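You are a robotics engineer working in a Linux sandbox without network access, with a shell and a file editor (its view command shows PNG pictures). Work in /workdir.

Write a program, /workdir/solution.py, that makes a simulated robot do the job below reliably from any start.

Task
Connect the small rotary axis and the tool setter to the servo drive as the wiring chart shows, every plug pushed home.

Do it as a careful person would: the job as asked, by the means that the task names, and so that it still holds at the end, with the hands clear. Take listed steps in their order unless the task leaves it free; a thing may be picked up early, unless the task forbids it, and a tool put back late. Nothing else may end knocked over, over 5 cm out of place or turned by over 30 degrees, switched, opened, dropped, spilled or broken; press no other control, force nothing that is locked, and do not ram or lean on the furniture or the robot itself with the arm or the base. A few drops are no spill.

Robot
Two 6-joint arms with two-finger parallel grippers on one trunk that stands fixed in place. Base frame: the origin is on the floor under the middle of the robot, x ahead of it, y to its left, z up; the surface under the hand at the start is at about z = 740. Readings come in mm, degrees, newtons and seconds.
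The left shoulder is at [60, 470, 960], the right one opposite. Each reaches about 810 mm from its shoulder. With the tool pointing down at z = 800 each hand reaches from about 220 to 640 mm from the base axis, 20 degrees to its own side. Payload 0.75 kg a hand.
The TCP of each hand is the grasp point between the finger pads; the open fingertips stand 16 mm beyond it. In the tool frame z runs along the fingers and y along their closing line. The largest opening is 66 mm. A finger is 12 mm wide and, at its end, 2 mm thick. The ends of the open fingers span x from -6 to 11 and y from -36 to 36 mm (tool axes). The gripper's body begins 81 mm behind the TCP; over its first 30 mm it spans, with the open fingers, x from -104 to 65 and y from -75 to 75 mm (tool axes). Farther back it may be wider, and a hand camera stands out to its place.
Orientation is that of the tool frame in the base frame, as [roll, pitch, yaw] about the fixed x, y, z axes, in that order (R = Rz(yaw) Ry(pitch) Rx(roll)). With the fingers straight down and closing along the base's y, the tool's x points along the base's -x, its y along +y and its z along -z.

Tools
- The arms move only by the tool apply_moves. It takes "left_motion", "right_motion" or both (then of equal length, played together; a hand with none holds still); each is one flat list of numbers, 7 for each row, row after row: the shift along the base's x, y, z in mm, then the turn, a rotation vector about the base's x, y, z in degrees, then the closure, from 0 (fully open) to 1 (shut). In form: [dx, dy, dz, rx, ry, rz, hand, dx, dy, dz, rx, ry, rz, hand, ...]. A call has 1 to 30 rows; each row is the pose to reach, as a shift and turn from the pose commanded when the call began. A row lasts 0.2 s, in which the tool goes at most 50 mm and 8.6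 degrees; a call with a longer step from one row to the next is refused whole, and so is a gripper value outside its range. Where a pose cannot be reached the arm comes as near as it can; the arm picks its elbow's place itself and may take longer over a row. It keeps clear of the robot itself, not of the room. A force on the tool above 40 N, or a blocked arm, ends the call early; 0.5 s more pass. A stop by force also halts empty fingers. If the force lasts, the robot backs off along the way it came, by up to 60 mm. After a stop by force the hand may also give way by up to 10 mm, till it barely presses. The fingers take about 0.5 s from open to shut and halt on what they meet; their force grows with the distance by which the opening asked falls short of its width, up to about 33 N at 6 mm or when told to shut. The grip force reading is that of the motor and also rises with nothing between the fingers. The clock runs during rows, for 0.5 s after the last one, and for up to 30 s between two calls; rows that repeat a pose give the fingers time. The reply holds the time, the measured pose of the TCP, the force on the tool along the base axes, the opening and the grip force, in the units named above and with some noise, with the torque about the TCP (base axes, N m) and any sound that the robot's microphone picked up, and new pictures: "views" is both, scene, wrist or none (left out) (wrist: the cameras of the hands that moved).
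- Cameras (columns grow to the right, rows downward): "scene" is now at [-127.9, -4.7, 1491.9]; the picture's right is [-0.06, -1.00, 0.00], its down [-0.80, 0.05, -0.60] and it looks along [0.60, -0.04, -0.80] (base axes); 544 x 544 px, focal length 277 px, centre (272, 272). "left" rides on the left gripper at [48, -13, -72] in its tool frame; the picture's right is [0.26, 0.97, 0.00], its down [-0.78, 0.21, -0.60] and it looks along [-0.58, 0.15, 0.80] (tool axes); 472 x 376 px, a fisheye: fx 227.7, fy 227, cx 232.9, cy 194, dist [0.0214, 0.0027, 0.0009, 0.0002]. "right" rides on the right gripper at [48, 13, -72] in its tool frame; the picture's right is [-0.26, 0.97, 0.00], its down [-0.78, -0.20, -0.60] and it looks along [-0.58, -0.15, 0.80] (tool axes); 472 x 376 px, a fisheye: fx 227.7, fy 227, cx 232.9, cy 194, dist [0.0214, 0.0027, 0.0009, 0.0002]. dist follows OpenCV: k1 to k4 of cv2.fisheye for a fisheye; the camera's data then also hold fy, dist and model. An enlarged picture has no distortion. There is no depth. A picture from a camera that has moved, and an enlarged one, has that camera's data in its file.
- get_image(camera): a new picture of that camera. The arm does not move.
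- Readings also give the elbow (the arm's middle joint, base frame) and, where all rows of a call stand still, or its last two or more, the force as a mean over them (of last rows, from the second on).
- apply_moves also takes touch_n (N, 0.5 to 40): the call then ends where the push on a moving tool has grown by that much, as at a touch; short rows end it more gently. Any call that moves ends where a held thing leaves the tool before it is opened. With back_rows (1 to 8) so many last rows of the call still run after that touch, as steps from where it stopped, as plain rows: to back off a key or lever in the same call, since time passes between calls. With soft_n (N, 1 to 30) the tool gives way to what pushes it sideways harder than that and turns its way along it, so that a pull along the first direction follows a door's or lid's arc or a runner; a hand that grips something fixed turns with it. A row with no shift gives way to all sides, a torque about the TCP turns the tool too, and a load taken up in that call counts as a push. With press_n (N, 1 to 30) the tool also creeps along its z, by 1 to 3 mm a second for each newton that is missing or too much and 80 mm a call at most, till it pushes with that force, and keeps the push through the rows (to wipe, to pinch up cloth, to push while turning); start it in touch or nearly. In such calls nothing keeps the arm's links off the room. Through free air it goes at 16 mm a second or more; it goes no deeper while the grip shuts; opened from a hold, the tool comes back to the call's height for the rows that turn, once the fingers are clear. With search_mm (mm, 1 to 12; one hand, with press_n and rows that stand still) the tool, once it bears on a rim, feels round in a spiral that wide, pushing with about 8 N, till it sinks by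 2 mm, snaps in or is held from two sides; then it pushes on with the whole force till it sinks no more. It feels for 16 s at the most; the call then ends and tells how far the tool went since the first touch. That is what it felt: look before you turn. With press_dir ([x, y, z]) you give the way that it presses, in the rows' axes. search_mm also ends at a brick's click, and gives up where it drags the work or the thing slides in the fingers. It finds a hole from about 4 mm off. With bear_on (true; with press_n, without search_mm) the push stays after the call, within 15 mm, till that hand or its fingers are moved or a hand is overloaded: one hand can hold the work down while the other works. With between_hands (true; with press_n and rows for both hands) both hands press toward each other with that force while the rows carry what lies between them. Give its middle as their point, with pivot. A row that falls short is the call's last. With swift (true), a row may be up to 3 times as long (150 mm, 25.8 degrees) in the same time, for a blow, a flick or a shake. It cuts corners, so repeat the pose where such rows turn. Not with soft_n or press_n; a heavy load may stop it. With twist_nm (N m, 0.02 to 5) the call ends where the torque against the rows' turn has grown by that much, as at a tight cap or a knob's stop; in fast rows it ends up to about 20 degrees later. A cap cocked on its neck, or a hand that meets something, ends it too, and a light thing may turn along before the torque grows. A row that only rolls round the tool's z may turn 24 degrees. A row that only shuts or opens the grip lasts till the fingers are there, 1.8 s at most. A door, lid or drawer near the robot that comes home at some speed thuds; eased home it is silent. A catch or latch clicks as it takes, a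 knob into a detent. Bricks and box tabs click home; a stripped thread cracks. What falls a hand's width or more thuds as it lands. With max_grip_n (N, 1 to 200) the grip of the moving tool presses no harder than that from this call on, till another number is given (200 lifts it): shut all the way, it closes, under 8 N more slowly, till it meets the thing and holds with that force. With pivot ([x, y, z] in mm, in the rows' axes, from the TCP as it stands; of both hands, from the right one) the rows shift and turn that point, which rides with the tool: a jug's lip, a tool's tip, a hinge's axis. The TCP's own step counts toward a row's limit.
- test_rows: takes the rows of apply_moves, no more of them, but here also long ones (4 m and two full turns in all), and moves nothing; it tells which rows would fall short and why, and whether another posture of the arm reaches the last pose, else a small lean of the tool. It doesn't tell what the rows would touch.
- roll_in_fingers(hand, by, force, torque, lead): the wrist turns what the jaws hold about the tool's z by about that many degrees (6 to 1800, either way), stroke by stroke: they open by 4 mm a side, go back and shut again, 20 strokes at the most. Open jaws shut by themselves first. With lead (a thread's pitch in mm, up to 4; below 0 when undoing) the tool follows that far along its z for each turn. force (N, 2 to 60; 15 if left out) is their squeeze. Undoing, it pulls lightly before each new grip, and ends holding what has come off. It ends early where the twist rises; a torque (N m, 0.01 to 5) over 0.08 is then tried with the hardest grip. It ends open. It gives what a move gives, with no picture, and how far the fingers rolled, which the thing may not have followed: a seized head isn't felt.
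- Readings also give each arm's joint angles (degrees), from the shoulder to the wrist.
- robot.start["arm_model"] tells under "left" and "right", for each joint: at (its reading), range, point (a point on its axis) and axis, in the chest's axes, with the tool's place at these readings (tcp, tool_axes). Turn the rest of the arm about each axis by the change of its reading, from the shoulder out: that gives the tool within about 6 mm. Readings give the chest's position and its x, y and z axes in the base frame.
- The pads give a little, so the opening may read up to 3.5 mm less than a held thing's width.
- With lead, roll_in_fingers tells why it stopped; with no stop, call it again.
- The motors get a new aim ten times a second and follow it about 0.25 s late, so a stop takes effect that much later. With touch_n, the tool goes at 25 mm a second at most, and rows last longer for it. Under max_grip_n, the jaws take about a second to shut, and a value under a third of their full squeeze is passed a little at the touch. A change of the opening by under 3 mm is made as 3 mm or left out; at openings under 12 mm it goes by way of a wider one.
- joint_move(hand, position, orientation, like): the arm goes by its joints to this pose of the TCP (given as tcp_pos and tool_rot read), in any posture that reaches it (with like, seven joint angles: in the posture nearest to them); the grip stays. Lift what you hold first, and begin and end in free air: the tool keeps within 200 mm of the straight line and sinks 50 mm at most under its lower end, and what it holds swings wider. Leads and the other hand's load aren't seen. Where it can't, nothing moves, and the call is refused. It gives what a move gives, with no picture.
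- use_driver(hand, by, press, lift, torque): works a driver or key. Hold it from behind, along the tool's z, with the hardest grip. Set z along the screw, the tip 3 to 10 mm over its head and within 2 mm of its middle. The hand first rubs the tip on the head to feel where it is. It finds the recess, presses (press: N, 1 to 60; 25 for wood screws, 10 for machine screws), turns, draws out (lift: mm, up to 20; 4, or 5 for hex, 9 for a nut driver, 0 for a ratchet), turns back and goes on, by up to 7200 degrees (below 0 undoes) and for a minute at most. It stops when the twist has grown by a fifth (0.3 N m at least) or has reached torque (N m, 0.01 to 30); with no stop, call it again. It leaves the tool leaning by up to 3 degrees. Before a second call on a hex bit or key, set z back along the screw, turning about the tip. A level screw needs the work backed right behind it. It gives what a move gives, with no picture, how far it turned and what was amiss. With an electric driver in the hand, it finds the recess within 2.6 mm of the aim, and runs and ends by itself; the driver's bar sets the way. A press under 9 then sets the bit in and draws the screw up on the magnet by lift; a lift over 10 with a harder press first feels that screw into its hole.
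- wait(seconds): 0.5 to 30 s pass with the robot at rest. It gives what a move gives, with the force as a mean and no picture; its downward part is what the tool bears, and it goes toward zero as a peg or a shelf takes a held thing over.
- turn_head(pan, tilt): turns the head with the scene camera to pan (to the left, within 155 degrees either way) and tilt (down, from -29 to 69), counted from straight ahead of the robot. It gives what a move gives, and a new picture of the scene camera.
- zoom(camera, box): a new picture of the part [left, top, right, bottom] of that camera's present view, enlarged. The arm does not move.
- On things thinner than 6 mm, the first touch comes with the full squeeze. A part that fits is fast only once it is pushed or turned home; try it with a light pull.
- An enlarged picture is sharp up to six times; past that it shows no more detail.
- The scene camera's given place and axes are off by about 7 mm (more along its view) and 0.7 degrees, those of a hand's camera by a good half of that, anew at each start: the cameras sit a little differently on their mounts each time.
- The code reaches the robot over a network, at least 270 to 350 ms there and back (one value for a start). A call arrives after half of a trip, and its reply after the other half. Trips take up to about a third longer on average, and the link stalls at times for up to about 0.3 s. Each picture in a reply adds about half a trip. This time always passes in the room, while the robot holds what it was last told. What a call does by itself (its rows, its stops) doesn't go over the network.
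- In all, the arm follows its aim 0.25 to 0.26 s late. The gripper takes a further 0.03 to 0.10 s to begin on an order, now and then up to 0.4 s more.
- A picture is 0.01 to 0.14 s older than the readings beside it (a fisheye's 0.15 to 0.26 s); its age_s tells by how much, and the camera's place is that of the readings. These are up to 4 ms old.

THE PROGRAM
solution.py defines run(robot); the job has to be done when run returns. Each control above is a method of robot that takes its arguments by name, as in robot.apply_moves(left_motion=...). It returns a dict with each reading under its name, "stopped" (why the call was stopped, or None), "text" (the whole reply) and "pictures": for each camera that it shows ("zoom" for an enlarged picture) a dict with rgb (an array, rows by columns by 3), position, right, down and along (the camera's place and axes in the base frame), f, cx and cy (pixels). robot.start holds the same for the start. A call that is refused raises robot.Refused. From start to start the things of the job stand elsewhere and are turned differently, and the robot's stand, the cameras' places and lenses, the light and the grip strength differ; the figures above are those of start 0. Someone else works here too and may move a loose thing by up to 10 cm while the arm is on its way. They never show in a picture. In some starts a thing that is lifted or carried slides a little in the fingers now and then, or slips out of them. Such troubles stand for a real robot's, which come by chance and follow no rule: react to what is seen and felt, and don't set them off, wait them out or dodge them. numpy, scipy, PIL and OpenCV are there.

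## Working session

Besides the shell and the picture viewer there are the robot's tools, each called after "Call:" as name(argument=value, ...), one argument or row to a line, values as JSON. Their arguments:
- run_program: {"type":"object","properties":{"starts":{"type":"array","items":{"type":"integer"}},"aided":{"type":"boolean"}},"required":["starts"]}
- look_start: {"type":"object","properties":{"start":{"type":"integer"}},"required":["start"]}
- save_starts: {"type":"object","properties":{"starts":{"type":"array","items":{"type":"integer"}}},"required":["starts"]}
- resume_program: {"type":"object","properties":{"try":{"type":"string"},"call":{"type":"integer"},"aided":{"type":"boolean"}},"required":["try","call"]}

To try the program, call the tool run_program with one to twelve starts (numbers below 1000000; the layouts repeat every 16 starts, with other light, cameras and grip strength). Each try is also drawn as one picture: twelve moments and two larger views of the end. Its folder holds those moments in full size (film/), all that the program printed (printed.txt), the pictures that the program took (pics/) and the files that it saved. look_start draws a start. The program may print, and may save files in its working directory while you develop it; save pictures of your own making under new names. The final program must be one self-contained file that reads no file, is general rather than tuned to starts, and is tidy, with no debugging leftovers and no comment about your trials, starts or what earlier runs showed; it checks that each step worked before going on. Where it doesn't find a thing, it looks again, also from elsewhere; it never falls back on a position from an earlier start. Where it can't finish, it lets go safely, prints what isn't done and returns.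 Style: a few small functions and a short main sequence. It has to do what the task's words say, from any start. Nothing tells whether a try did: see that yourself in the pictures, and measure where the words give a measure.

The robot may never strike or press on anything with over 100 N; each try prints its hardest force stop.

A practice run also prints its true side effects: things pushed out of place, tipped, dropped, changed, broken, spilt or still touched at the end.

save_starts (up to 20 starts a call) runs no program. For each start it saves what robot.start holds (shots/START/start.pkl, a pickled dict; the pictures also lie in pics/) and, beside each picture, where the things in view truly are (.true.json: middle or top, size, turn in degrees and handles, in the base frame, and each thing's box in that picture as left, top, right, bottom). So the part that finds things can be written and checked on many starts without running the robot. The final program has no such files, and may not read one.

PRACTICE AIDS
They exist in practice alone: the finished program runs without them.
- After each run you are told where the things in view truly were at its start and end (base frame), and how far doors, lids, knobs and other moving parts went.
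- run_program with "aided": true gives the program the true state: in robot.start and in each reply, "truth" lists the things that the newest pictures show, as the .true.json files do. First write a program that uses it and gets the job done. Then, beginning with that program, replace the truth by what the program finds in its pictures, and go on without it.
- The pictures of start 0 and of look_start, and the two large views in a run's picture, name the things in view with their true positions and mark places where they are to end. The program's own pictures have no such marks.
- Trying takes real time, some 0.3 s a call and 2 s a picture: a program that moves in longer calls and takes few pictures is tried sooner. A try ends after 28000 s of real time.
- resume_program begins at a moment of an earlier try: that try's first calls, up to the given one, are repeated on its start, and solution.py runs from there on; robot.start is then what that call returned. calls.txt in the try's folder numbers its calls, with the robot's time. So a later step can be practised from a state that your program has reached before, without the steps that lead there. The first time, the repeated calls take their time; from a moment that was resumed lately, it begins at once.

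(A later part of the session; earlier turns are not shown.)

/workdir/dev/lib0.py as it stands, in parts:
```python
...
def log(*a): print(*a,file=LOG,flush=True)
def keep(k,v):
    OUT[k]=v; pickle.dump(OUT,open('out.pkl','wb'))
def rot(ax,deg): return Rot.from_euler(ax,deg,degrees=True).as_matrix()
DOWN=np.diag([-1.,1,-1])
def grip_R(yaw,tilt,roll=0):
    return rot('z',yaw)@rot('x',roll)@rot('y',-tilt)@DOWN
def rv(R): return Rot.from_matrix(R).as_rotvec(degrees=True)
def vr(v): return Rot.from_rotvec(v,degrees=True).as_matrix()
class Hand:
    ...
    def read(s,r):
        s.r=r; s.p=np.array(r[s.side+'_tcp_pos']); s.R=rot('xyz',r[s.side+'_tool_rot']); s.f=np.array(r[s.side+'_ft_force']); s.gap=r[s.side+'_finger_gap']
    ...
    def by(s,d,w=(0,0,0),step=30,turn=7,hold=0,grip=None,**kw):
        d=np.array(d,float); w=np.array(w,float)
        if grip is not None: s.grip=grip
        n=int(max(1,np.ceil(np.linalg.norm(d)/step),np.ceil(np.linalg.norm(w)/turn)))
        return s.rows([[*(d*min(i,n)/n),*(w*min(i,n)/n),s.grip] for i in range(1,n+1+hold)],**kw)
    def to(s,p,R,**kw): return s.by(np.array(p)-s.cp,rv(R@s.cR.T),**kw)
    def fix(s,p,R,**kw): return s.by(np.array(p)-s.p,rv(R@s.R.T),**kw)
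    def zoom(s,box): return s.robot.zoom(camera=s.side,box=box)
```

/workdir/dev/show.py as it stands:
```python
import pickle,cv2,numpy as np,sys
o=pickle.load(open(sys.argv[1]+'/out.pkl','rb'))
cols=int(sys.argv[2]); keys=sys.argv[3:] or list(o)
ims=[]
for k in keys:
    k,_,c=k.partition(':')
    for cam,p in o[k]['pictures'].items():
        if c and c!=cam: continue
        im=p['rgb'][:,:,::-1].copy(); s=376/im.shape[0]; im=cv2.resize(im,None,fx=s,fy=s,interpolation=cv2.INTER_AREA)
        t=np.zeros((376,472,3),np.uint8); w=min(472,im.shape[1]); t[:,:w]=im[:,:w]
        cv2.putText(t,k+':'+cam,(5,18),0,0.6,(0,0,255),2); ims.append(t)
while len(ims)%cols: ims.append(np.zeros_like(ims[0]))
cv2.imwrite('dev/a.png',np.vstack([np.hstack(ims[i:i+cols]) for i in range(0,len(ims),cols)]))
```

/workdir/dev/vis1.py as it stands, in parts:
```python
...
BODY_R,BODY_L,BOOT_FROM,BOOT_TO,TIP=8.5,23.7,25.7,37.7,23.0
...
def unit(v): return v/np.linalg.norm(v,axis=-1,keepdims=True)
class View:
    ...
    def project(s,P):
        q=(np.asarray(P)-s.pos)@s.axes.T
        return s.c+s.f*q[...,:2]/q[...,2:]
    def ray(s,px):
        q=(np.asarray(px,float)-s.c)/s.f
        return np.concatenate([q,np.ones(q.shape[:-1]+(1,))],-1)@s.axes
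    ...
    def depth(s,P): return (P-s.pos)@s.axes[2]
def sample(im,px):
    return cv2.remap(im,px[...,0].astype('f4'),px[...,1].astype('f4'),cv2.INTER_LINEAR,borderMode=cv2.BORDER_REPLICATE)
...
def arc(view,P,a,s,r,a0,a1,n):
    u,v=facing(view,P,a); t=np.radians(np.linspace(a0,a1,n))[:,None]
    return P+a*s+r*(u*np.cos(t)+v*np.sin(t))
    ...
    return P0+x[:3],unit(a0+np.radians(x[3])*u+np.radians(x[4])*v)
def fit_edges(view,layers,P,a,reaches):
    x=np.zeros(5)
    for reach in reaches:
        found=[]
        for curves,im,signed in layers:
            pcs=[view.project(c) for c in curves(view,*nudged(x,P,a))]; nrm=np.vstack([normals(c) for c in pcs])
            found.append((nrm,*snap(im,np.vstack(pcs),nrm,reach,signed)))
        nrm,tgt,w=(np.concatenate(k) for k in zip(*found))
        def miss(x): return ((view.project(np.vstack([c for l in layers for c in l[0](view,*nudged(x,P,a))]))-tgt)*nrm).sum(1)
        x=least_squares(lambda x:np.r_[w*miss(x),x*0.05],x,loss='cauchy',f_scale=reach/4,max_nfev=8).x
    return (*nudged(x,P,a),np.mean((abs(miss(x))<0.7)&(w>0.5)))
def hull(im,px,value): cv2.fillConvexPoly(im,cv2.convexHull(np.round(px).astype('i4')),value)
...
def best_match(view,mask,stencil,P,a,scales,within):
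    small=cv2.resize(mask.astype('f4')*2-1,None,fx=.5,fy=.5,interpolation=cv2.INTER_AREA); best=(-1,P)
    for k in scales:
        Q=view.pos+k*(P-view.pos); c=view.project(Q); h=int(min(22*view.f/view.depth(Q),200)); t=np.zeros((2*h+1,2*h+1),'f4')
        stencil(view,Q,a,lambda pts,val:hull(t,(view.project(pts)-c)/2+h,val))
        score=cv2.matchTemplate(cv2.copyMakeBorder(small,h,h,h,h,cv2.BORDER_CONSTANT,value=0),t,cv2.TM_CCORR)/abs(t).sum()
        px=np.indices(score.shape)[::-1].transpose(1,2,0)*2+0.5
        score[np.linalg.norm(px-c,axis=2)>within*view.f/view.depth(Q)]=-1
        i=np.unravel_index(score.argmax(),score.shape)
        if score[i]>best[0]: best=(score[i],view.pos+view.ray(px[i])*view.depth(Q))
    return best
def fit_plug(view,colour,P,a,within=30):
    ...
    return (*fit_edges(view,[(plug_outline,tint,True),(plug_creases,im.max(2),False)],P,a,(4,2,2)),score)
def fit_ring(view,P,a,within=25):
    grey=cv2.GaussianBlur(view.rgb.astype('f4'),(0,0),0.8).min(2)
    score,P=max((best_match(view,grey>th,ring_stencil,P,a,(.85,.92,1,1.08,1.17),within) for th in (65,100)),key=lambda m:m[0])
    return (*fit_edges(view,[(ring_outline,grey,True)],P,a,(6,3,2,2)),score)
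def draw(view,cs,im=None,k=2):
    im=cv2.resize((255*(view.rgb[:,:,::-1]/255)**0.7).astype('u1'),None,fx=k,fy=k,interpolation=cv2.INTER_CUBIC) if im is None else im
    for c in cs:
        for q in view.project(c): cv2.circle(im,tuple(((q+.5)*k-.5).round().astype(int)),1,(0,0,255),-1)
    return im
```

Call:
run_program(
  starts=[0,3],
  aided=true,
)

```text
start 0: the program ran to its end; ended at 241 s after 216 calls; force stops 0; side effects: none; picture: runs/008_start0/film.png
truly, at the start (base frame, mm): orange lead middle [417.0, -2.0, 744.0]; orange plug middle [360.0, 233.0, 748.0], turned 15.0 degrees; orange plug middle [477.0, -235.0, 748.0], turned 8.0 degrees; green lead middle [337.0, -83.0, 743.0]; green plug middle [323.0, 159.0, 748.0], turned 3.0 degrees; green plug middle [352.0, -325.0, 748.0], turned 3.0 degrees; blue lead middle [453.0, -103.0, 743.0]; blue plug middle [460.0, 137.0, 748.0], turned 3.0 degrees; blue plug middle [447.0, -343.0, 748.0], turned 2.0 degrees; yellow lead middle [455.0, 131.0, 744.0]; yellow plug middle [471.0, -29.0, 751.0], turned 66.0 degrees
truly, at the end (base frame, mm): orange lead middle [417.0, -2.0, 744.0]; orange plug middle [360.0, 233.0, 748.0], turned 15.0 degrees; orange plug middle [477.0, -235.0, 748.0], turned 8.0 degrees; green lead middle [337.0, -83.0, 743.0]; green plug middle [323.0, 159.0, 748.0], turned 3.0 degrees; green plug middle [352.0, -325.0, 748.0], turned 3.0 degrees; blue lead middle [453.0, -103.0, 743.0]; blue plug middle [460.0, 137.0, 748.0], turned 3.0 degrees; blue plug middle [447.0, -343.0, 748.0], turned 2.0 degrees; yellow lead middle [455.0, 131.0, 744.0]; yellow plug middle [471.0, -29.0, 751.0], turned 66.0 degrees; stepped top jaw middle [343.0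, 445.0, 760.0], turned 3.0 degrees; master jaw middle [335.0, 530.0, 759.0], turned -6.0 degrees; stepped top jaw middle [428.0, 445.0, 760.0], turned -4.0 degrees; master jaw middle [420.0, 530.0, 759.0], turned 7.0 degrees; stepped top jaw middle [513.0, 445.0, 760.0], turned 9.0 degrees

start 3: the program ran to its end; ended at 245 s after 216 calls; force stops 0; side effects: none; picture: runs/008_start3/film.png
truly, at the start (base frame, mm): orange lead middle [301.0, 37.0, 743.0]; orange plug middle [304.0, 280.0, 748.0], turned -1.0 degrees; orange plug middle [298.0, -205.0, 748.0], turned -1.0 degrees; green lead middle [375.0, 20.0, 743.0]; green plug middle [361.0, 262.0, 748.0], turned 3.0 degrees; green plug middle [388.0, -223.0, 748.0], turned 3.0 degrees; blue lead middle [454.0, 61.0, 743.0]; blue plug middle [452.0, 303.0, 748.0], turned 0.0 degrees; blue plug middle [455.0, -182.0, 748.0], turned 0.0 degrees; yellow lead middle [498.0, 217.0, 744.0]; yellow plug middle [478.0, 50.0, 748.0], turned -3.0 degrees
truly, at the end (base frame, mm): orange lead middle [301.0, 37.0, 743.0]; orange plug middle [304.0, 280.0, 748.0], turned -1.0 degrees; orange plug middle [298.0, -205.0, 748.0], turned -1.0 degrees; green lead middle [375.0, 20.0, 743.0]; green plug middle [361.0, 262.0, 748.0], turned 3.0 degrees; green plug middle [388.0, -223.0, 748.0], turned 3.0 degrees; blue lead middle [454.0, 61.0, 743.0]; blue plug middle [452.0, 303.0, 748.0], turned 0.0 degrees; blue plug middle [455.0, -182.0, 748.0], turned 0.0 degrees; yellow lead middle [498.0, 217.0, 744.0]; yellow plug middle [478.0, 50.0, 748.0], turned -3.0 degrees; stepped top jaw middle [393.0, 545.0, 760.0], turned 3.0 degrees; master jaw middle [385.0, 630.0, 759.0],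 turned -6.0 degrees; rest pad middle [427.0, -627.0, 761.0], turned -90.0 degrees; stepped top jaw middle [478.0, 545.0, 760.0], turned -4.0 degrees; heel post middle [427.0, -669.0, 771.0], turned -90.0 degrees
```

```bash
cd /workdir; cat > dev/t7.py <<'E'
import pickle,numpy as np,cv2
from scipy.spatial.transform import Rotation as Rot
from scipy.optimize import least_squares
np.set_printoptions(precision=2,suppress=True,linewidth=200)
def fk(m,q):
    p=np.array(m['tcp'],float); R=np.array(m['tool_axes']).T
    for j in range(6,-1,-1):
        if j==2: continue
        ax=np.array(m['axis'][j]); Q=Rot.from_rotvec(ax/np.linalg.norm(ax)*(q[j]-m['at'][j]),degrees=True).as_matrix(); c=np.array(m['point'][j])
        p=c+Q@(p-c); R=Q@R
    return p+[0,0,960],R
J=[0,1,3,4,5,6]
def ik(m,p,R,q0):
    def f(x):
        q=np.array(q0,float); q[J]=x; a,B=fk(m,q); return np.r_[a-p,Rot.from_matrix(B@R.T).as_rotvec()*200]
    return least_squares(f,np.array(q0)[J]).x
rows=[]
for s in (0,3):
  o=pickle.load(open(f'runs/008_start{s}/out.pkl','rb'))
  for side in ('right','left'):
    m=o['model'][side]; rec=[r for r in o['rec'] if r[0]==side]
    qc=np.array([ik(m,r[1],r[2],r[5]) for r in rec]); qa=np.array([ik(m,r[3],r[4],r[5]) for r in rec]); qr=np.array([np.array(r[5])[J] for r in rec])
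    print(s,side,'ik-read',(qa-qr).mean(0),(qa-qr).std(0),'err min',(qc-qa).min(0),'max',(qc-qa).max(0))
    tiles=[]
    for j in range(6):
        im=np.full((230,300,3),255,'u1'); c=qc[:,j].mean(); k=min(140/abs(qc[:,j]-c).max(),110/abs(qc[:,j]-c).max())
        pts=np.stack([150+(qc[:,j]-c)*k,115-(qa[:,j]-qa[:,j].mean())*k],1).astype('i4')
        cv2.polylines(im,[pts[:72]],False,(255,0,0)); 
        for p in pts[72:]: cv2.circle(im,tuple(p),2,(0,0,255),-1)
        cv2.putText(im,f'{s}{side} j{j} +-{110/k:.1f}',(5,15),0,.5,(0,0,0)); tiles.append(im)
    rows.append(np.hstack(tiles))
cv2.imwrite('dev/a.png',np.vstack(rows))
E
python3 dev/t7.py
```

```text
0 right ik-read [ 0.02  0.01 -0.02  0.   -0.    0.01] [0.04 0.04 0.04 0.06 0.06 0.08] err min [-0.25 -1.34 -1.67 -0.35 -0.21 -0.3 ] max [ 0.4   1.07 -0.38  0.45  1.08  0.56]
0 left ik-read [-0.01  0.01 -0.   -0.   -0.   -0.  ] [0.03 0.04 0.05 0.08 0.05 0.09] err min [-0.31 -1.32 -2.31 -0.89  0.13 -0.74] max [ 0.34  1.42 -0.74  0.61  1.32  1.03]
3 right ik-read [-0.01  0.   -0.02  0.01  0.01 -0.02] [0.04 0.04 0.05 0.06 0.06 0.08] err min [-0.04 -0.76 -1.89 -1.75 -0.43  0.48] max [ 0.73  1.7  -0.01 -0.37  1.04  2.12]
3 left ik-read [-0.01  0.01  0.01  0.01 -0.02 -0.01] [0.03 0.03 0.05 0.09 0.05 0.09] err min [-0.34 -1.59 -2.36 -1.05  0.08 -1.2 ] max [ 0.42  1.17 -0.34  0.82  1.52  1.22]
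```

View /workdir/dev/a.png

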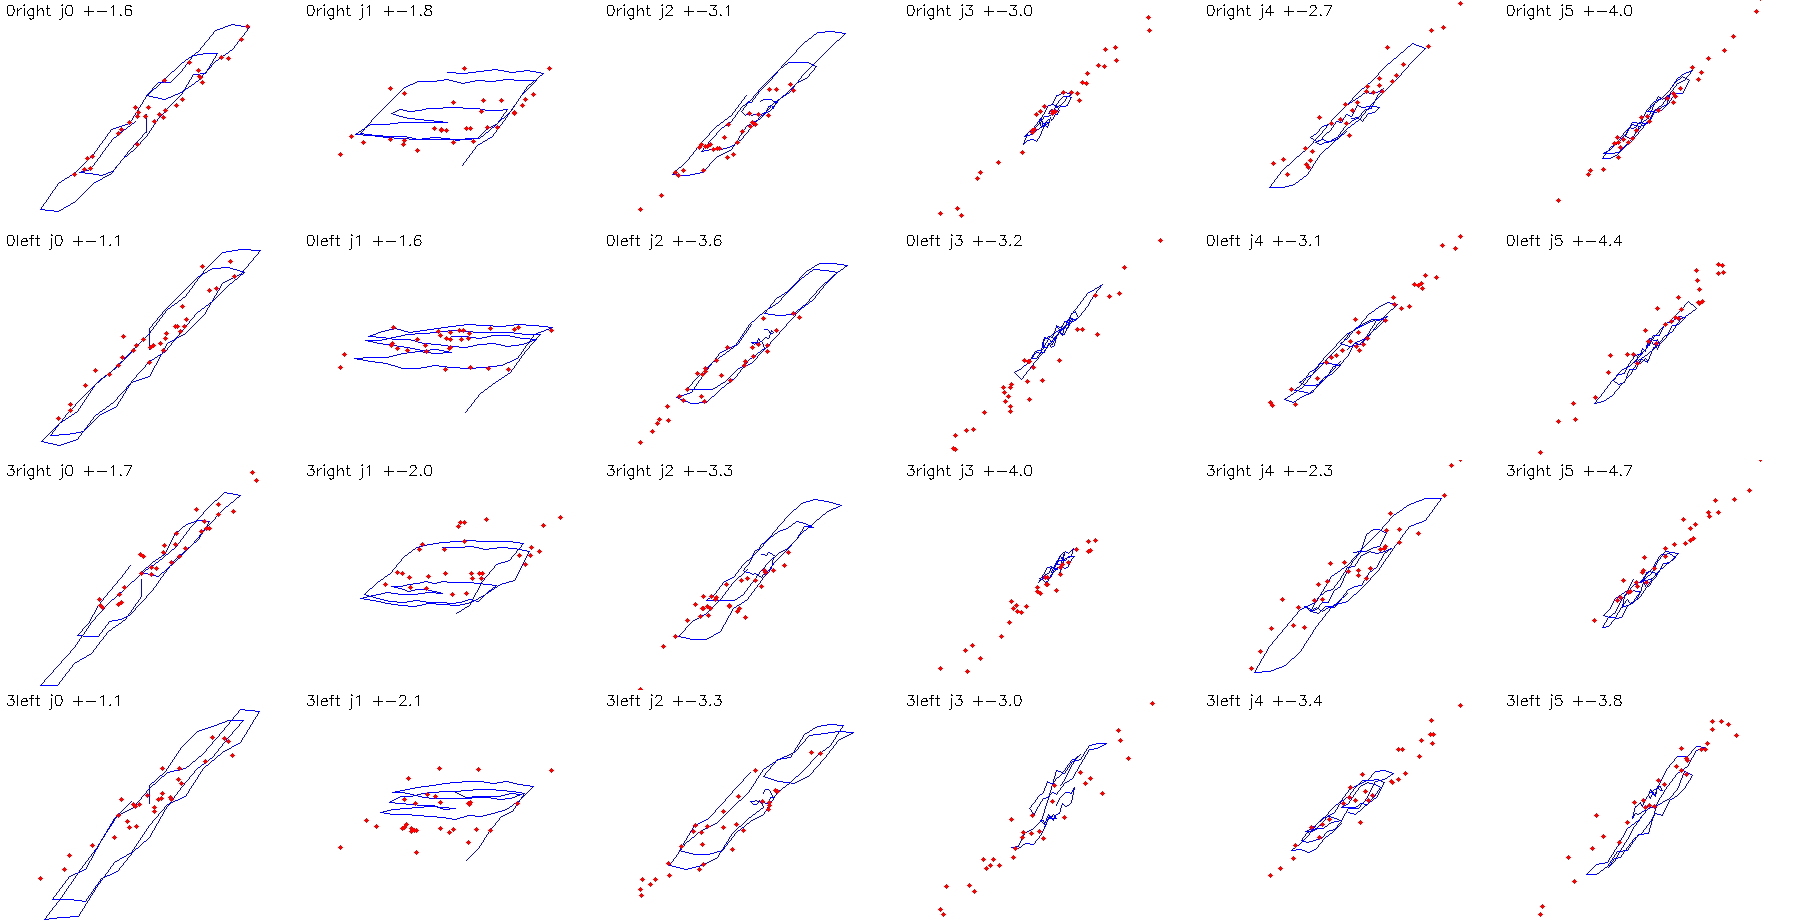

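```bash
cd /workdir; cat > dev/t8.py <<'E'
import pickle,sys; sys.path.insert(0,'dev')
from vis1 import *
from scipy.spatial.transform import Rotation as Rot
tiles=[]
for s in range(16):
  d=pickle.load(open(f'shots/{s}/start.pkl','rb'))
  for side in ('left','right'):
    p=d['pictures'][side]; P=np.array(d[side+'_tcp_pos']); R=Rot.from_euler('xyz',d[side+'_tool_rot'],degrees=True).as_matrix()
    A=np.array([p['right'],p['down'],p['along']])
    def pr(q):
        c=A@(P+R@q-p['position']); r=np.hypot(c[0],c[1]); th=np.arctan2(r,c[2]); k=p['dist']; td=th*(1+k[0]*th**2+k[1]*th**4+k[2]*th**6+k[3]*th**8)
        return np.array([p['cx']+p['f']*td*c[0]/r,p['cy']+p['fy']*td*c[1]/r])
    if s<2: print(side,R.T@(p['position']-P),p['f'])
    if s>=8: continue
    for y in (-33,33):
        c=pr(np.array([0,y,16])).round().astype(int); im=cv2.resize(p['rgb'][c[1]-25:c[1]+25,c[0]-25:c[0]+25,::-1],None,fx=4,fy=4,interpolation=cv2.INTER_CUBIC)
        for x in (-6,6): cv2.circle(im,tuple(((pr(np.array([x,y,16]))-c+25.5)*4).astype(int)),2,(0,0,255),-1)
        tiles.append(im)
cv2.imwrite('dev/b.png',np.vstack([np.hstack(tiles[i:i+8]) for i in range(0,32,8)]))
E
python3 dev/t8.py; python3 dev/show.py runs/008_start3 4 left66 left33 right66 right33
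```

```text
left [ 48.03174163 -12.84336325 -72.32205622] 227.7
right [ 49.20984147  12.1183456  -72.92267962] 227.7
left [ 48.40637033 -12.3680195  -72.47451555] 227.7
right [ 47.18468695  13.19137456 -72.93896732] 227.7
```

View /workdir/dev/b.png

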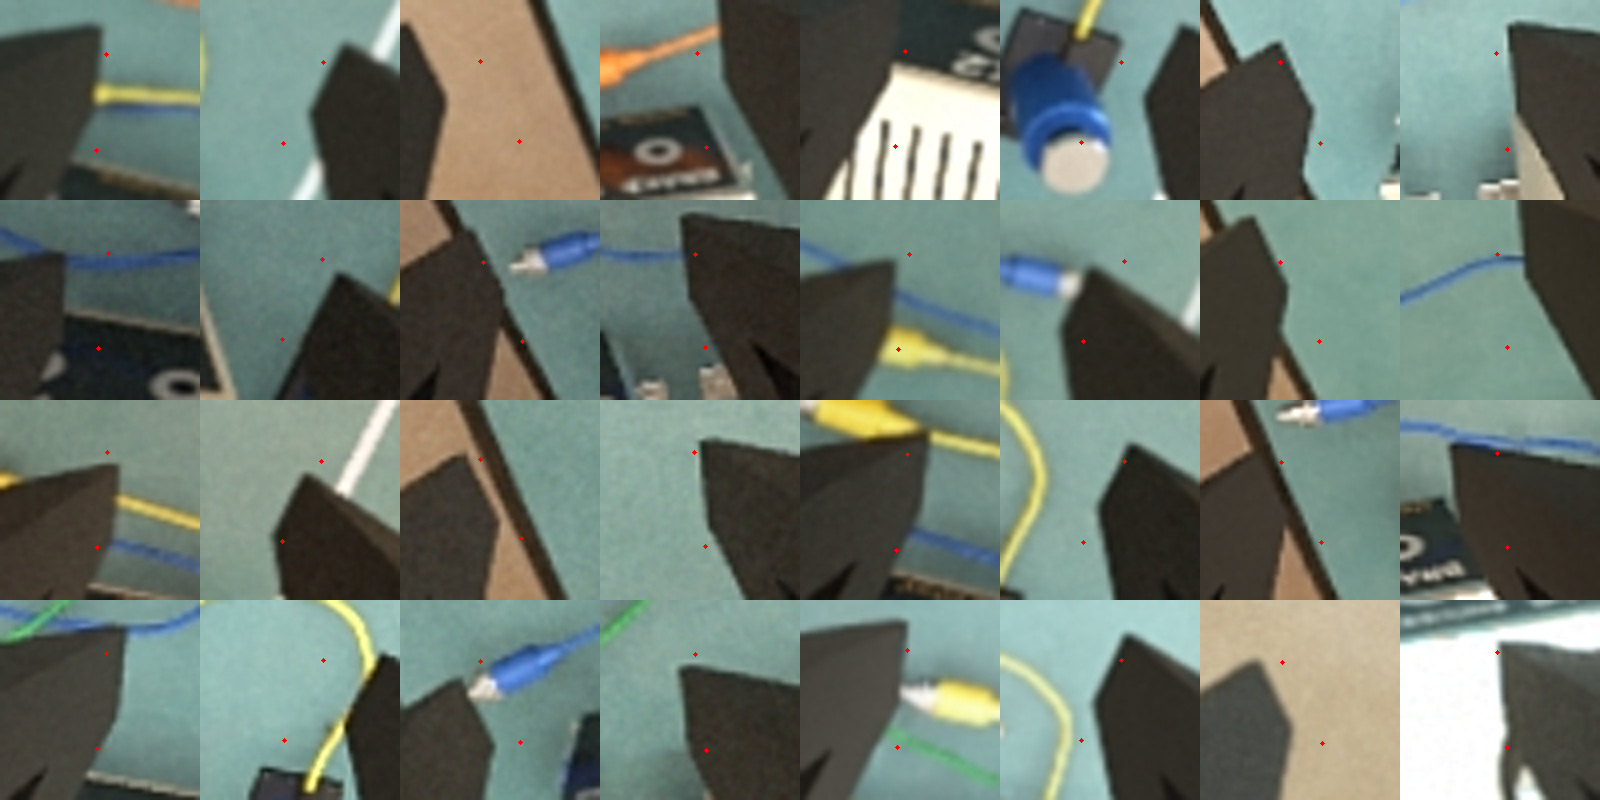

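View /workdir/dev/a.png

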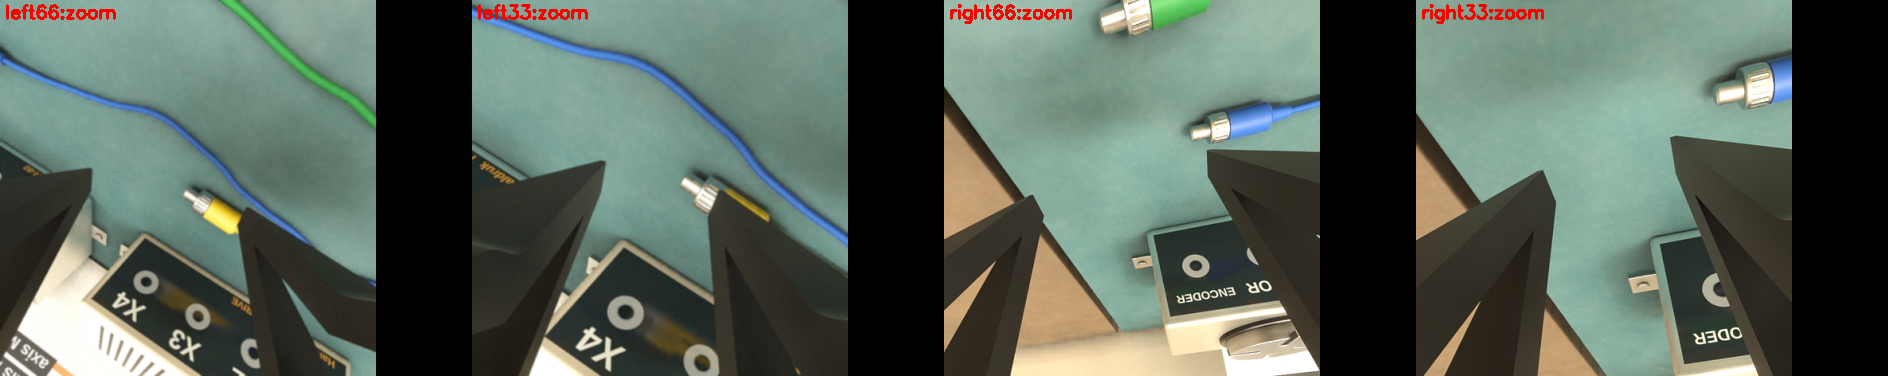

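```bash
cd /workdir; python3 - <<'E'
s=open('dev/vis1.py').read()
s=s.replace("def fit_edges(view,layers,P,a,reaches):\n    x=np.zeros(5)","def fit_edges(view,layers,P,a,reaches,hidden=None,stiff=0.05):\n    x=np.zeros(5); prior=np.array([.05,.05,.05,stiff,stiff])")
s=s.replace("        def miss(x): return","        shown=np.ones(len(w),bool) if hidden is None else sample(hidden,tgt[None])[0]==0\n        w=w*shown\n        def miss(x): return")
s=s.replace("np.r_[w*miss(x),x*0.05]","np.r_[w*miss(x),x*prior]")
s=s.replace("small=cv2.resize(mask.astype('f4')*2-1,","small=cv2.resize(mask.astype('f4')*2-1,")
i=s.index('def fit_ring'); j=s.index('def draw')
s=s[:i]+'''def plug_cover(view,P,a):
    m=np.zeros(view.rgb.shape[:2],'u1')
    for s0,s1,r in ((-BODY_L,11,BODY_R+.7),(0,TIP,5.2)): hull(m,view.project(np.vstack([arc(view,P,a,s,r,0,340,18) for s in (s0,s1)])),1)
    return m
def fit_ring(view,P,a,within=25,hidden=None,stiff=0.05):
    grey=cv2.GaussianBlur(view.rgb.astype('f4'),(0,0),0.8).min(2)
    scales=(.85,.92,1,1.08,1.17) if within>10 else (1,)
    score,P=max((best_match(view,np.where(hidden if hidden is not None else 0,.5,grey>th),ring_stencil,P,a,scales,within) for th in (65,100)),key=lambda m:m[0])
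    return (*fit_edges(view,[(ring_outline,grey,True)],P,a,(6,3,2,2),hidden,stiff),score)
def finger_offset(view,p,R,gap):
    g=cv2.GaussianBlur(view.rgb,(0,0),0.8).max(2); tips=np.array([p+R@[8,sg*gap/2,16] for sg in (-1,1)]); found=[]
    for tip,sg in zip(tips,(-1,1)):
        c=view.project(tip); out=unit(c-view.project(tip+R@[-4,sg*2,-3]))
        px=np.indices(g.shape)[::-1].transpose(1,2,0); near=np.linalg.norm(px-c,axis=2)<16*view.f/view.depth(tip)
        dark=cv2.morphologyEx((g<np.mean(np.percentile(g[near],[3,75]))).astype('u1'),cv2.MORPH_OPEN,np.ones((3,3),'u1'))
        _,lab=cv2.connectedComponents(dark*near); pts=px[lab==np.bincount(lab[lab>0]).argmax()]
        found.append(pts[(pts@out).argmax()])
    fit=least_squares(lambda d:(view.project(tips+R@d)-found).ravel(),np.zeros(3))
    return fit.x,abs(fit.fun).max(),found
'''+s[j:]
open('dev/vis1.py','w').write(s)
E
cat > dev/exp1.py <<'E'
PAD=np.array([3.3,0,8.5])
def between(a,b):
    c=np.cross(a,b); return vr(np.degrees(unit(c+1e-12)*np.arctan2(np.linalg.norm(c),a@b)))
def look(H,key,box=[130,70,330,270]):
    z=H.zoom(box); keep(key,z); v=View(z['pictures']['zoom']); v.pos=v.pos-H.R@H.off; return v
def calib(H,y):
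    H.off=np.zeros(3); H.to([400,y,1050],grip_R(0,70))
    v=look(H,'cal'+H.side,[110,40,370,300]); H.off,e,f=finger_offset(v,H.p,H.R,H.gap); log('off',H.off,e,f)
def pick(H,colour,C,yaw,tilt):
    R=grip_R(yaw,tilt); a=rot('z',yaw)[:,0]; P=C+a*7
    H.to(C+[0,0,100],R,grip=0.45); H.fix(C+[0,0,45]-a*15,R)
    v=look(H,'hover',[110,10,350,250]); P,a,q,sc=fit_plug(v,colour,P,a); log('lying',P,a,q,sc)
    R=between(H.R[:,1],unit(H.R[:,1]-(H.R[:,1]@a)*a))@H.R
    G=P-a*9-R@PAD
    H.fix(G+[0,0,12],R)
    H.fix(G+[0,0,-12],R,step=4,touch_n=4)
    v=look(H,'down'); P,a,q,sc=fit_plug(v,colour,P,a); log('down',H.R.T@(P-a*9-H.p),q,sc)
    H.by([0,0,0],grip=1)
    H.by([0,0,60])
    return H.R.T@a
def run(robot):
    L=Hand(robot,'left'); H=Hand(robot,'right')
    L.to([280,470,1080],DOWN); calib(H,-350)
    at=pick(H,'green',np.array([352,-325,748.]),-87,15)
    S=np.array([492,-318,788.]); Pt=PAD+at*9; n=np.array([1.,0,0])
    R=grip_R(0,15)
    H.fix(S+[-95,0,25],R)
    H.fix(S-[TIP+35,0,-8]-R@Pt,R)
    for i,d in enumerate((24,17,10,4,1)):
        v=look(H,f'al{i}')
        P,a,q,sc=fit_plug(v,'green',H.p+H.R@Pt,H.R@at); Pt=H.R.T@(P-H.p); at=H.R.T@a
        S1,n1,q2,sc2=fit_ring(v,S,n,25 if i==0 else 8,plug_cover(v,P,a),.05 if i<2 else 3)
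        if q2>0.25: S,n=S1,n1
        tip=P+a*TIP; E=between(n,np.array([1.,0,0]))
        log('plug',Pt-9*at,np.degrees(np.arcsin(at[1:])),f'{q:.2f} ring',S1,np.degrees(n1[1:]),f'{q2:.2f} tip-S',E@(tip-S),'ang',np.degrees(E@a)[1:])
        Rm=between(a,n)
        H.by(E@(S-d*n-(H.p+Rm@(tip-H.p))),rv(Rm),step=5)
    for i in range(12):
        if i%2==0:
            v=look(H,f'in{i}')
            P,a,q,sc=fit_plug(v,'green',H.p+H.R@Pt,H.R@at); S1,n1,q2,sc2=fit_ring(v,S,n,5,plug_cover(v,P,a),3)
            log('tip-S',E@(P+a*TIP-S),'ang',np.degrees(E@a)[1:],H.R.T@(P-9*a-H.p),'ring',S1-S,f'{q2:.2f}')
        H.by([3,0,0]); log('   rot',rv(H.R@R.T))
        if H.f[0]<-28 or 'click' in H.r['text']: break
    v=look(H,'in')
    P,a,q,sc=fit_plug(v,'green',H.p+H.R@Pt,H.R@at); log('tip-S',E@(P+a*TIP-S),'ang',np.degrees(E@a)[1:],H.R.T@(P-9*a-H.p))
    H.by([-5,0,0])
    H.by([0,0,0],grip=0.5)
    v=look(H,'open')
    H.by([-20,0,40])
    v=look(H,'up',[110,10,350,250])
E
cat dev/lib0.py dev/vis1.py dev/exp1.py > solution.py
```

```text
(no output)
```

Call:
run_program(
  starts=[0],
  aided=true,
)

```text
start 0: the program ran to its end; ended at 51 s after 43 calls; force stops 0; side effects: none; picture: runs/009_start0/film.png
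truly, at the start (base frame, mm): orange lead middle [417.0, -2.0, 744.0]; orange plug middle [360.0, 233.0, 748.0], turned 15.0 degrees; orange plug middle [477.0, -235.0, 748.0], turned 8.0 degrees; green lead middle [337.0, -83.0, 743.0]; green plug middle [323.0, 159.0, 748.0], turned 3.0 degrees; green plug middle [352.0, -325.0, 748.0], turned 3.0 degrees; blue lead middle [453.0, -103.0, 743.0]; blue plug middle [460.0, 137.0, 748.0], turned 3.0 degrees; blue plug middle [447.0, -343.0, 748.0], turned 2.0 degrees; yellow lead middle [455.0, 131.0, 744.0]; yellow plug middle [471.0, -29.0, 751.0], turned 66.0 degrees
truly, at the end (base frame, mm): orange lead middle [417.0, -2.0, 744.0]; orange plug middle [360.0, 233.0, 748.0], turned 15.0 degrees; orange plug middle [477.0, -235.0, 748.0], turned 8.0 degrees; green lead middle [346.0, -147.0, 749.0]; green plug middle [289.0, 85.0, 749.0], turned -4.0 degrees; green plug middle [483.0, -314.0, 785.0], turned 112.0 degrees; blue lead middle [453.0, -103.0, 743.0]; blue plug middle [460.0, 137.0, 748.0], turned 3.0 degrees; blue plug middle [447.0, -343.0, 748.0], turned 2.0 degrees; yellow lead middle [455.0, 131.0, 744.0]; yellow plug middle [471.0, -29.0, 751.0], turned 66.0 degrees; wiring chart middle [715.0, -112.0, 873.0], turned -90.0 degrees; stepped top jaw middle [343.0, 445.0, 760.0], turned 3.0 degrees; master jaw middle [335.0, 530.0, 759.0], turned -6.0 degrees; stepped top jaw middle [428.0, 445.0, 760.0], turned -4.0 degrees; master jaw middle [420.0, 530.0, 759.0], turned 7.0 degrees
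```

```bash
cd /workdir; sed 's/the commanded pose now lies.*//' runs/009_start0/log.txt | cut -c1-250; python3 dev/show.py runs/009_start0 4 calright down al0 al3 in0 in open up
```

```text
left t3.3 p [ 283.1  468.8 1086.9] cmd-p [-3.1  1.2 -6.9] dR [0.8 0.1 0. ] F [2.3 0.2 0.5] gap 65.9 0.1  []
right t6.3 p [ 398.4 -351.3 1055.3] cmd-p [ 1.6  1.3 -5.3] dR [-0.8  0.3 -0.3] F [-1.4  0.4  1.8] gap 65.9 0.1  []
off [  8.    0.9 -11.7] 0.46654829335346903 [array([ 95, 245]), array([333, 186])]
right t10.8 p [ 346.7 -327.6  851. ] cmd-p [ 5.3  2.6 -3. ] dR [ 1.4  0.1 -0.5] F [-2.4 -1.5  0.5] gap 35.8 0.0  []
right t12.2 p [ 352.  -312.   794.2] cmd-p [ 4.5  4.6 -4.2] dR [ 1.2 -0.2 -0.1] F [-2.7 -2.7 -0.4] gap 35.8 0.0  []
lying [ 345.5 -334.   742.7] [-0. -1. -0.] 0.9117647058823529 0.9253822
right t14.0 p [ 349.4 -320.8  765.3] cmd-p [ 0.8 -0.6 -5.5] dR [ 0.8  0.2 -0.4] F [0.3 0.3 1.4] gap 35.8 0.0  []
right t15.7 p [ 348.8 -322.6  757.4] cmd-p [ -2.2  -4.1 -22.9] dR [ 0.3  0.7 -0.6] F [-0.9  0.3  6.9] gap 35.8 0.2 stopped in row 4 (right hand): the force on the tool changed by as much as was asked; 
down [-0.9 -2.  11.8] 0.8823529411764706 0.9613834
right t17.5 p [ 348.6 -322.3  757.5] cmd-p [ -2.   -4.4 -23. ] dR [ 0.2  0.6 -0.6] F [-0.5  0.6 -0.3] gap 15.4 32.9  []
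right t18.7 p [ 345.9 -324.6  807.6] cmd-p [  0.7  -2.1 -13.1] dR [ 1.1 -0.5 -0.5] F [ 0.5 -0.2 -2.6] gap 15.4 32.7  []
right t22.3 p [ 395.1 -317.3  812.9] cmd-p [  2.6  -2.8 -13. ] dR [-0.2 -2.6 -0.8] F [ 0.   1.3 -2.3] gap 15.4 33.4  []
right t23.6 p [ 428.  -315.3  816.3] cmd-p [  0.6  -5.4 -23.8] dR [-1.  -1.2 -0.8] F [-1.8 -1.4  1.3] gap 15.4 32.9  []
plug [-0.3 -0.7 11.5] [-0.8 16. ] 0.72 ring [ 502.  -321.5  788.3] [-4.4  0.1] 0.67 tip-S [-38.7   2.3  17.4] ang [3.6 0.3]
right t26.1 p [ 444.2 -315.4  799.6] cmd-p [ -0.9  -5.4 -24.3] dR [-1.3 -0.9 -1. ] F [-1.9 -1.2  1. ] gap 15.4 32.7  []
plug [ 0.6 -0.7 11.6] [-0.9 16.2] 0.69 ring [ 501.7 -321.5  788. ] [-4.7  0.1] 0.91 tip-S [-23.2   1.2   0.3] ang [0.4 0. ]
right t27.9 p [ 450.6 -315.7  798.9] cmd-p [ -1.2  -6.1 -23.9] dR [-1.2 -0.5 -0.9] F [-2.7 -1.7 -0.4] gap 15.4 32.9  []
plug [ 0.6 -1.  11.3] [-0.9 16.2] 0.70 ring [ 502.1 -321.1  788.1] [-4.6  0.1] 0.80 tip-S [-17.1   0.4   0.1] ang [-0.1  0.4]
right t29.8 p [ 456.8 -315.8  798.7] cmd-p [ -0.2  -6.4 -23.6] dR [-1.4 -0.7 -0.9] F [-2.2 -1.3  0.7] gap 15.4 32.6  []
plug [ 0.4 -0.8 11.3] [-0.9 16.2] 0.69 ring [ 502.4 -320.6  788.1] [-4.6  0. ] 0.69 tip-S [-11.    0.6  -0.4] ang [-0.  -0.1]
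right t31.7 p [ 464.1 -316.7  799.5] cmd-p [ -0.5  -6.1 -24.1] dR [-1.4 -0.8 -0.8] F [-2.5 -1.1  0.8] gap 15.4 33.3  []
plug [ 0.6 -0.7 11.7] [-0.9 16.1] 0.72 ring [ 503.  -319.9  787.7] [-4.6  0.1] 0.49 tip-S [-4.4 -0.4  0.3] ang [-0.1 -0.1]
right t33.4 p [ 467.6 -316.8  798.8] cmd-p [ -0.7  -5.7 -23.8] dR [-1.4 -0.9 -0.7] F [-3.4 -1.  -0.1] gap 15.4 33.1  []
tip-S [-1.  -0.5 -0.3] ang [-0.1 -0.1] [ 0.7 -1.  11.5] ring [ 0.2 -0.3  0. ] 0.46
right t35.1 p [ 470.3 -317.1  798. ] cmd-p [ -0.4  -5.4 -23. ] dR [-1.1 -0.6 -0.8] F [-2.7 -0.4 -0.1] gap 15.4 33.0  []
   rot [ 0.9 -1.4 -3.8]
right t36.2 p [ 472.1 -316.6  797.6] cmd-p [  0.8  -5.9 -22.6] dR [-1.  -0.9 -0.7] F [-5.7 -1.8  1.6] gap 15.4 33.0  []
   rot [ 0.8 -1.2 -3.9]
tip-S [ 3.6  0.4 -1.1] ang [-0.1 -0.1] [ 0.5 -0.5 11.3] ring [ 2.8 -0.4 -1.5] 0.39
right t37.9 p [ 473.7 -316.4  797.5] cmd-p [  2.2  -6.1 -22.5] dR [-1.  -1.1 -0.5] F [-9.3 -2.8  2.5] gap 15.4 33.4  []
   rot [ 0.8 -1.  -4.1]
right t38.9 p [ 475.9 -316.5  797.8] cmd-p [  3.   -6.  -22.8] dR [-1.  -1.1 -0.5] F [-9.9 -3.2  5.5] gap 15.4 32.9  []
   rot [ 0.8 -1.  -4.1]
tip-S [ 6.9  0.8 -1.2] ang [-0.3 -0.4] [ 0.9 -0.5 11.3] ring [ 2.9 -0.1 -1.8] 0.36
right t40.5 p [ 477.  -316.4  797.2] cmd-p [  4.9  -6.1 -22.2] dR [-1.  -1.4 -0.4] F [-14.2  -3.6   6.3] gap 15.4 32.7  []
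   rot [ 0.7 -0.7 -4.2]
right t41.5 p [ 477.8 -316.2  795.6] cmd-p [  7.1  -6.3 -20.6] dR [-0.8 -1.9 -0.4] F [-17.1  -4.7   8.3] gap 15.4 32.8  []
   rot [ 0.6 -0.2 -4.1]
tip-S [ 8.5  0.6 -1.2] ang [-0.4  2.6] [ 0.8 -1.  10.7] ring [ 2.6 -0.1 -1.6] 0.38
right t43.2 p [ 478.2 -316.2  794.4] cmd-p [  9.7  -6.3 -19.4] dR [-0.6 -2.3 -0.4] F [-22.   -5.6   9.6] gap 15.4 32.6  []
   rot [ 0.4  0.2 -4.2]
right t44.2 p [ 478.9 -315.8  793.6] cmd-p [ 12.   -6.7 -18.6] dR [-0.6 -2.7 -0.4] F [-26.6  -5.8  11.2] gap 15.4 32.7  []
   rot [ 0.3  0.6 -4.2]
tip-S [ 8.9  0.6 -1.2] ang [-0.8  5.9] [ 1.2 -1.2 10.4] ring [ 0.9  0.5 -0.9] 0.36
right t46.0 p [ 479.4 -315.9  792.8] cmd-p [ 14.5  -6.6 -17.8] dR [-0.5 -3.1 -0.2] F [-30.9  -7.7  14.1] gap 15.4 33.3  []
   rot [ 0.2  1.  -4.3]
tip-S [ 9.3  0.6 -1. ] ang [-0.9  7.1] [ 1.  -1.  10.1]
right t47.6 p [ 479.8 -316.   792.3] cmd-p [  9.1  -6.5 -17.3] dR [-0.5 -3.1 -0.1] F [-22.2  -3.1  17.6] gap 15.4 32.4  []
right t48.8 p [ 486.9 -317.5  794.1] cmd-p [  2.   -5.  -19.1] dR [-0.9 -1.5 -0.6] F [-2.1 -0.6  0.2] gap 33.3 0.1  []
right t50.5 p [ 471.7 -318.4  825.5] cmd-p [ -2.8  -4.1 -10.5] dR [-0.6 -1.8 -0.4] F [ 3.1  0.7 -1.7] gap 33.3 0.1  []
```

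View /workdir/dev/a.png

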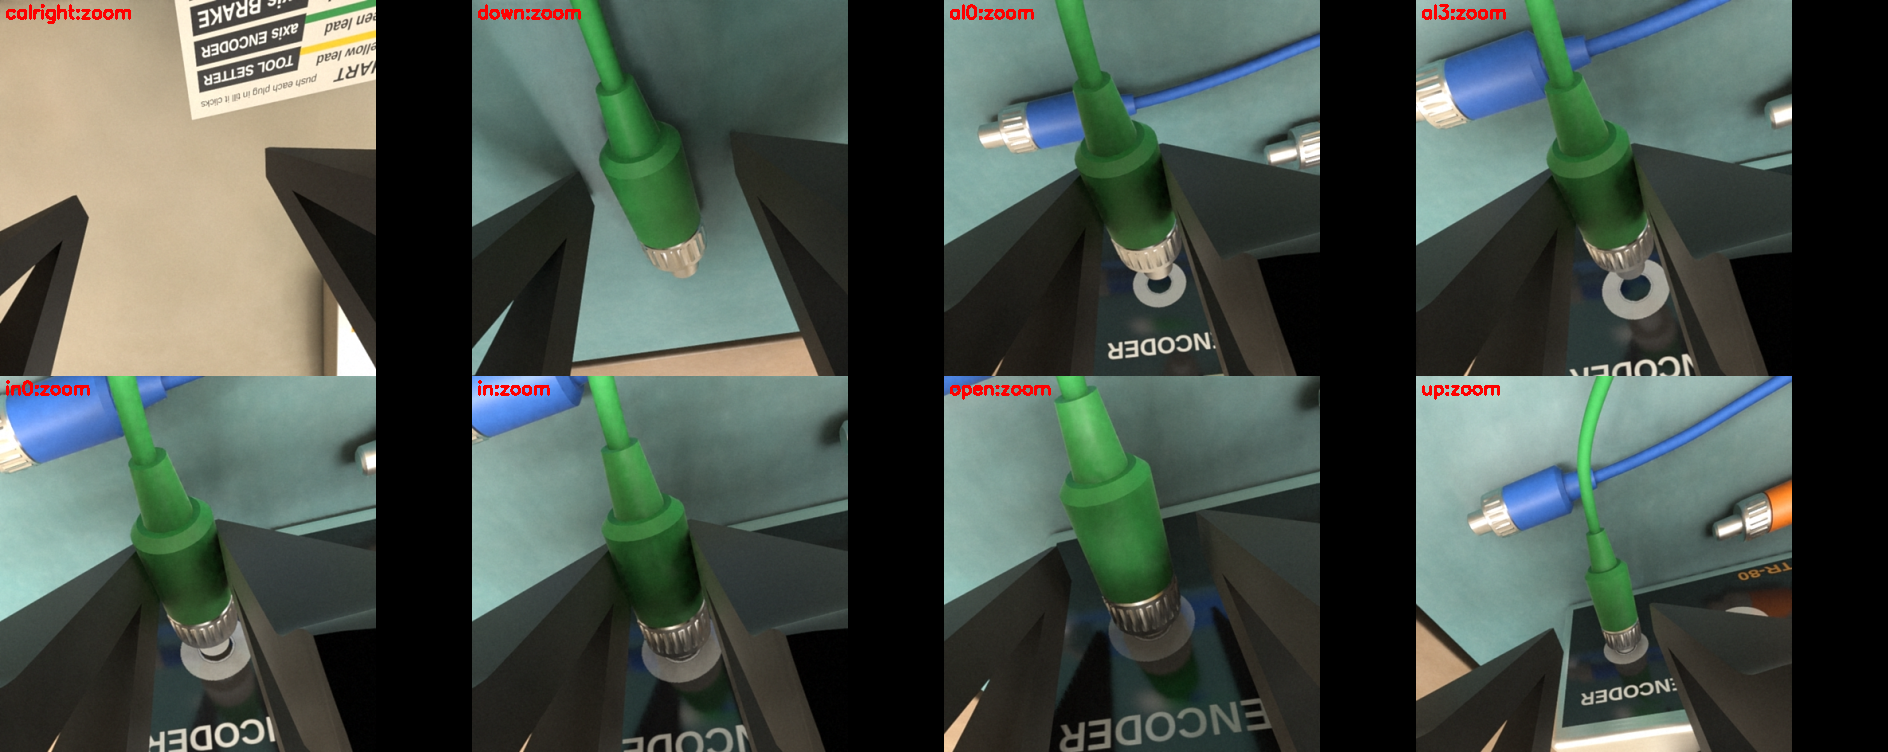

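```bash
cd /workdir; grep -n "33.4\|31.7" runs/009_start0/calls.txt; cat > dev/exp3.py <<'E'
def report(H,key,st):
    v=look(H,key)
    P,a,q,sc=fit_plug(v,'green',H.p+H.R@st['Pt'],H.R@st['at']); S1,n1,q2,sc2=fit_ring(v,st['S'],st['n'],5,plug_cover(v,P,a),3)
    E=between(st['n'],np.array([1.,0,0]))
    log('   tip-ring',E@(P+a*TIP-S1),'ang',np.degrees(E@a)[1:],'inhand',H.R.T@(P-9*a-H.p),np.degrees(np.arcsin((H.R.T@a)[1:])),'ring',S1-st['S'],f'{q2:.2f}')
def run(robot):
    H=Hand(robot,'right'); H.grip=1; H.off=np.array([8,.9,-11.7])
    at=unit(np.array([-np.cos(.281),-.016,np.sin(.281)]))
    st=dict(S=np.array([503.1,-320.1,787.7]),n=unit(np.array([1,-.08,.002])),at=at,Pt=np.array([.6,-.8,11.5])+9*at)
    p0,R0=H.p.copy(),H.R.copy()
    for i in range(16):
        d=p0-H.p; d[0]=3
        H.by(d,rv(R0@H.R.T)); log('   rot',rv(H.R@R0.T))
        if i%3==2: report(H,f'in{i}',st)
        if H.f[0]<-32 or 'click' in H.r['text']: break
    report(H,'in',st)
    H.by([-8,0,0])
    H.by([0,0,0],grip=0.5)
    v=look(H,'open')
    H.by([-20,0,40])
    v=look(H,'up',[110,10,350,250])
E
cat dev/lib0.py dev/vis1.py dev/exp1.py dev/exp3.py > solution.py
cat > dev/t9.py <<'E'
import pickle,sys; sys.path.insert(0,'dev')
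from vis1 import *
np.set_printoptions(precision=2,suppress=True,linewidth=200)
for s,side,pts in ((3,'right',((1032-944,196),(1208-944,151),(1542-1416,171),(1671-1416,137))),(3,'left',((91,169),(246,208),(605-472,162),(721-472,191)))):
    o=pickle.load(open(f'runs/008_start{s}/out.pkl','rb')); v1,v2=(View(o[side+k]['pictures']['zoom']) for k in ('66','33'))
    px=np.array(pts)*472/376; rays=[unit(v.ray(p)) for v,p in zip((v1,v1,v2,v2),px)]
    # unknown: centre, direction (2), half-gap excess
    def res(x):
        d=unit(x[3:6]); Q=[x[:3]+d*sg*(g/2+x[6]) for g in (65.9,33.3) for sg in (-1,1)]
        return np.r_[np.concatenate([v.project(q+v.pos)-p for v,q,p in zip((v1,v1,v2,v2),Q,px)]),np.linalg.norm(x[3:6])-1]
    r=least_squares(res,np.r_[(rays[0]+rays[1])*50,unit(rays[1]-rays[0]),0]); print(side,np.linalg.norm(r.x[:3]),r.x[6],r.fun)
E
python3 dev/t9.py
```

```text
21:21 31.7 s apply_moves
23:23 33.4 s apply_moves
33:33 41.8 s zoom
right 90.38095635835205 -0.33604548434531206 [ 0.1   0.37 -0.14 -0.54 -0.15 -0.57  0.17  0.68 -0.  ]
left 103.36053938130021 0.32085065089557535 [ 0.06 -0.22  0.1  -0.41 -0.03  0.11 -0.08  0.32  0.  ]
```

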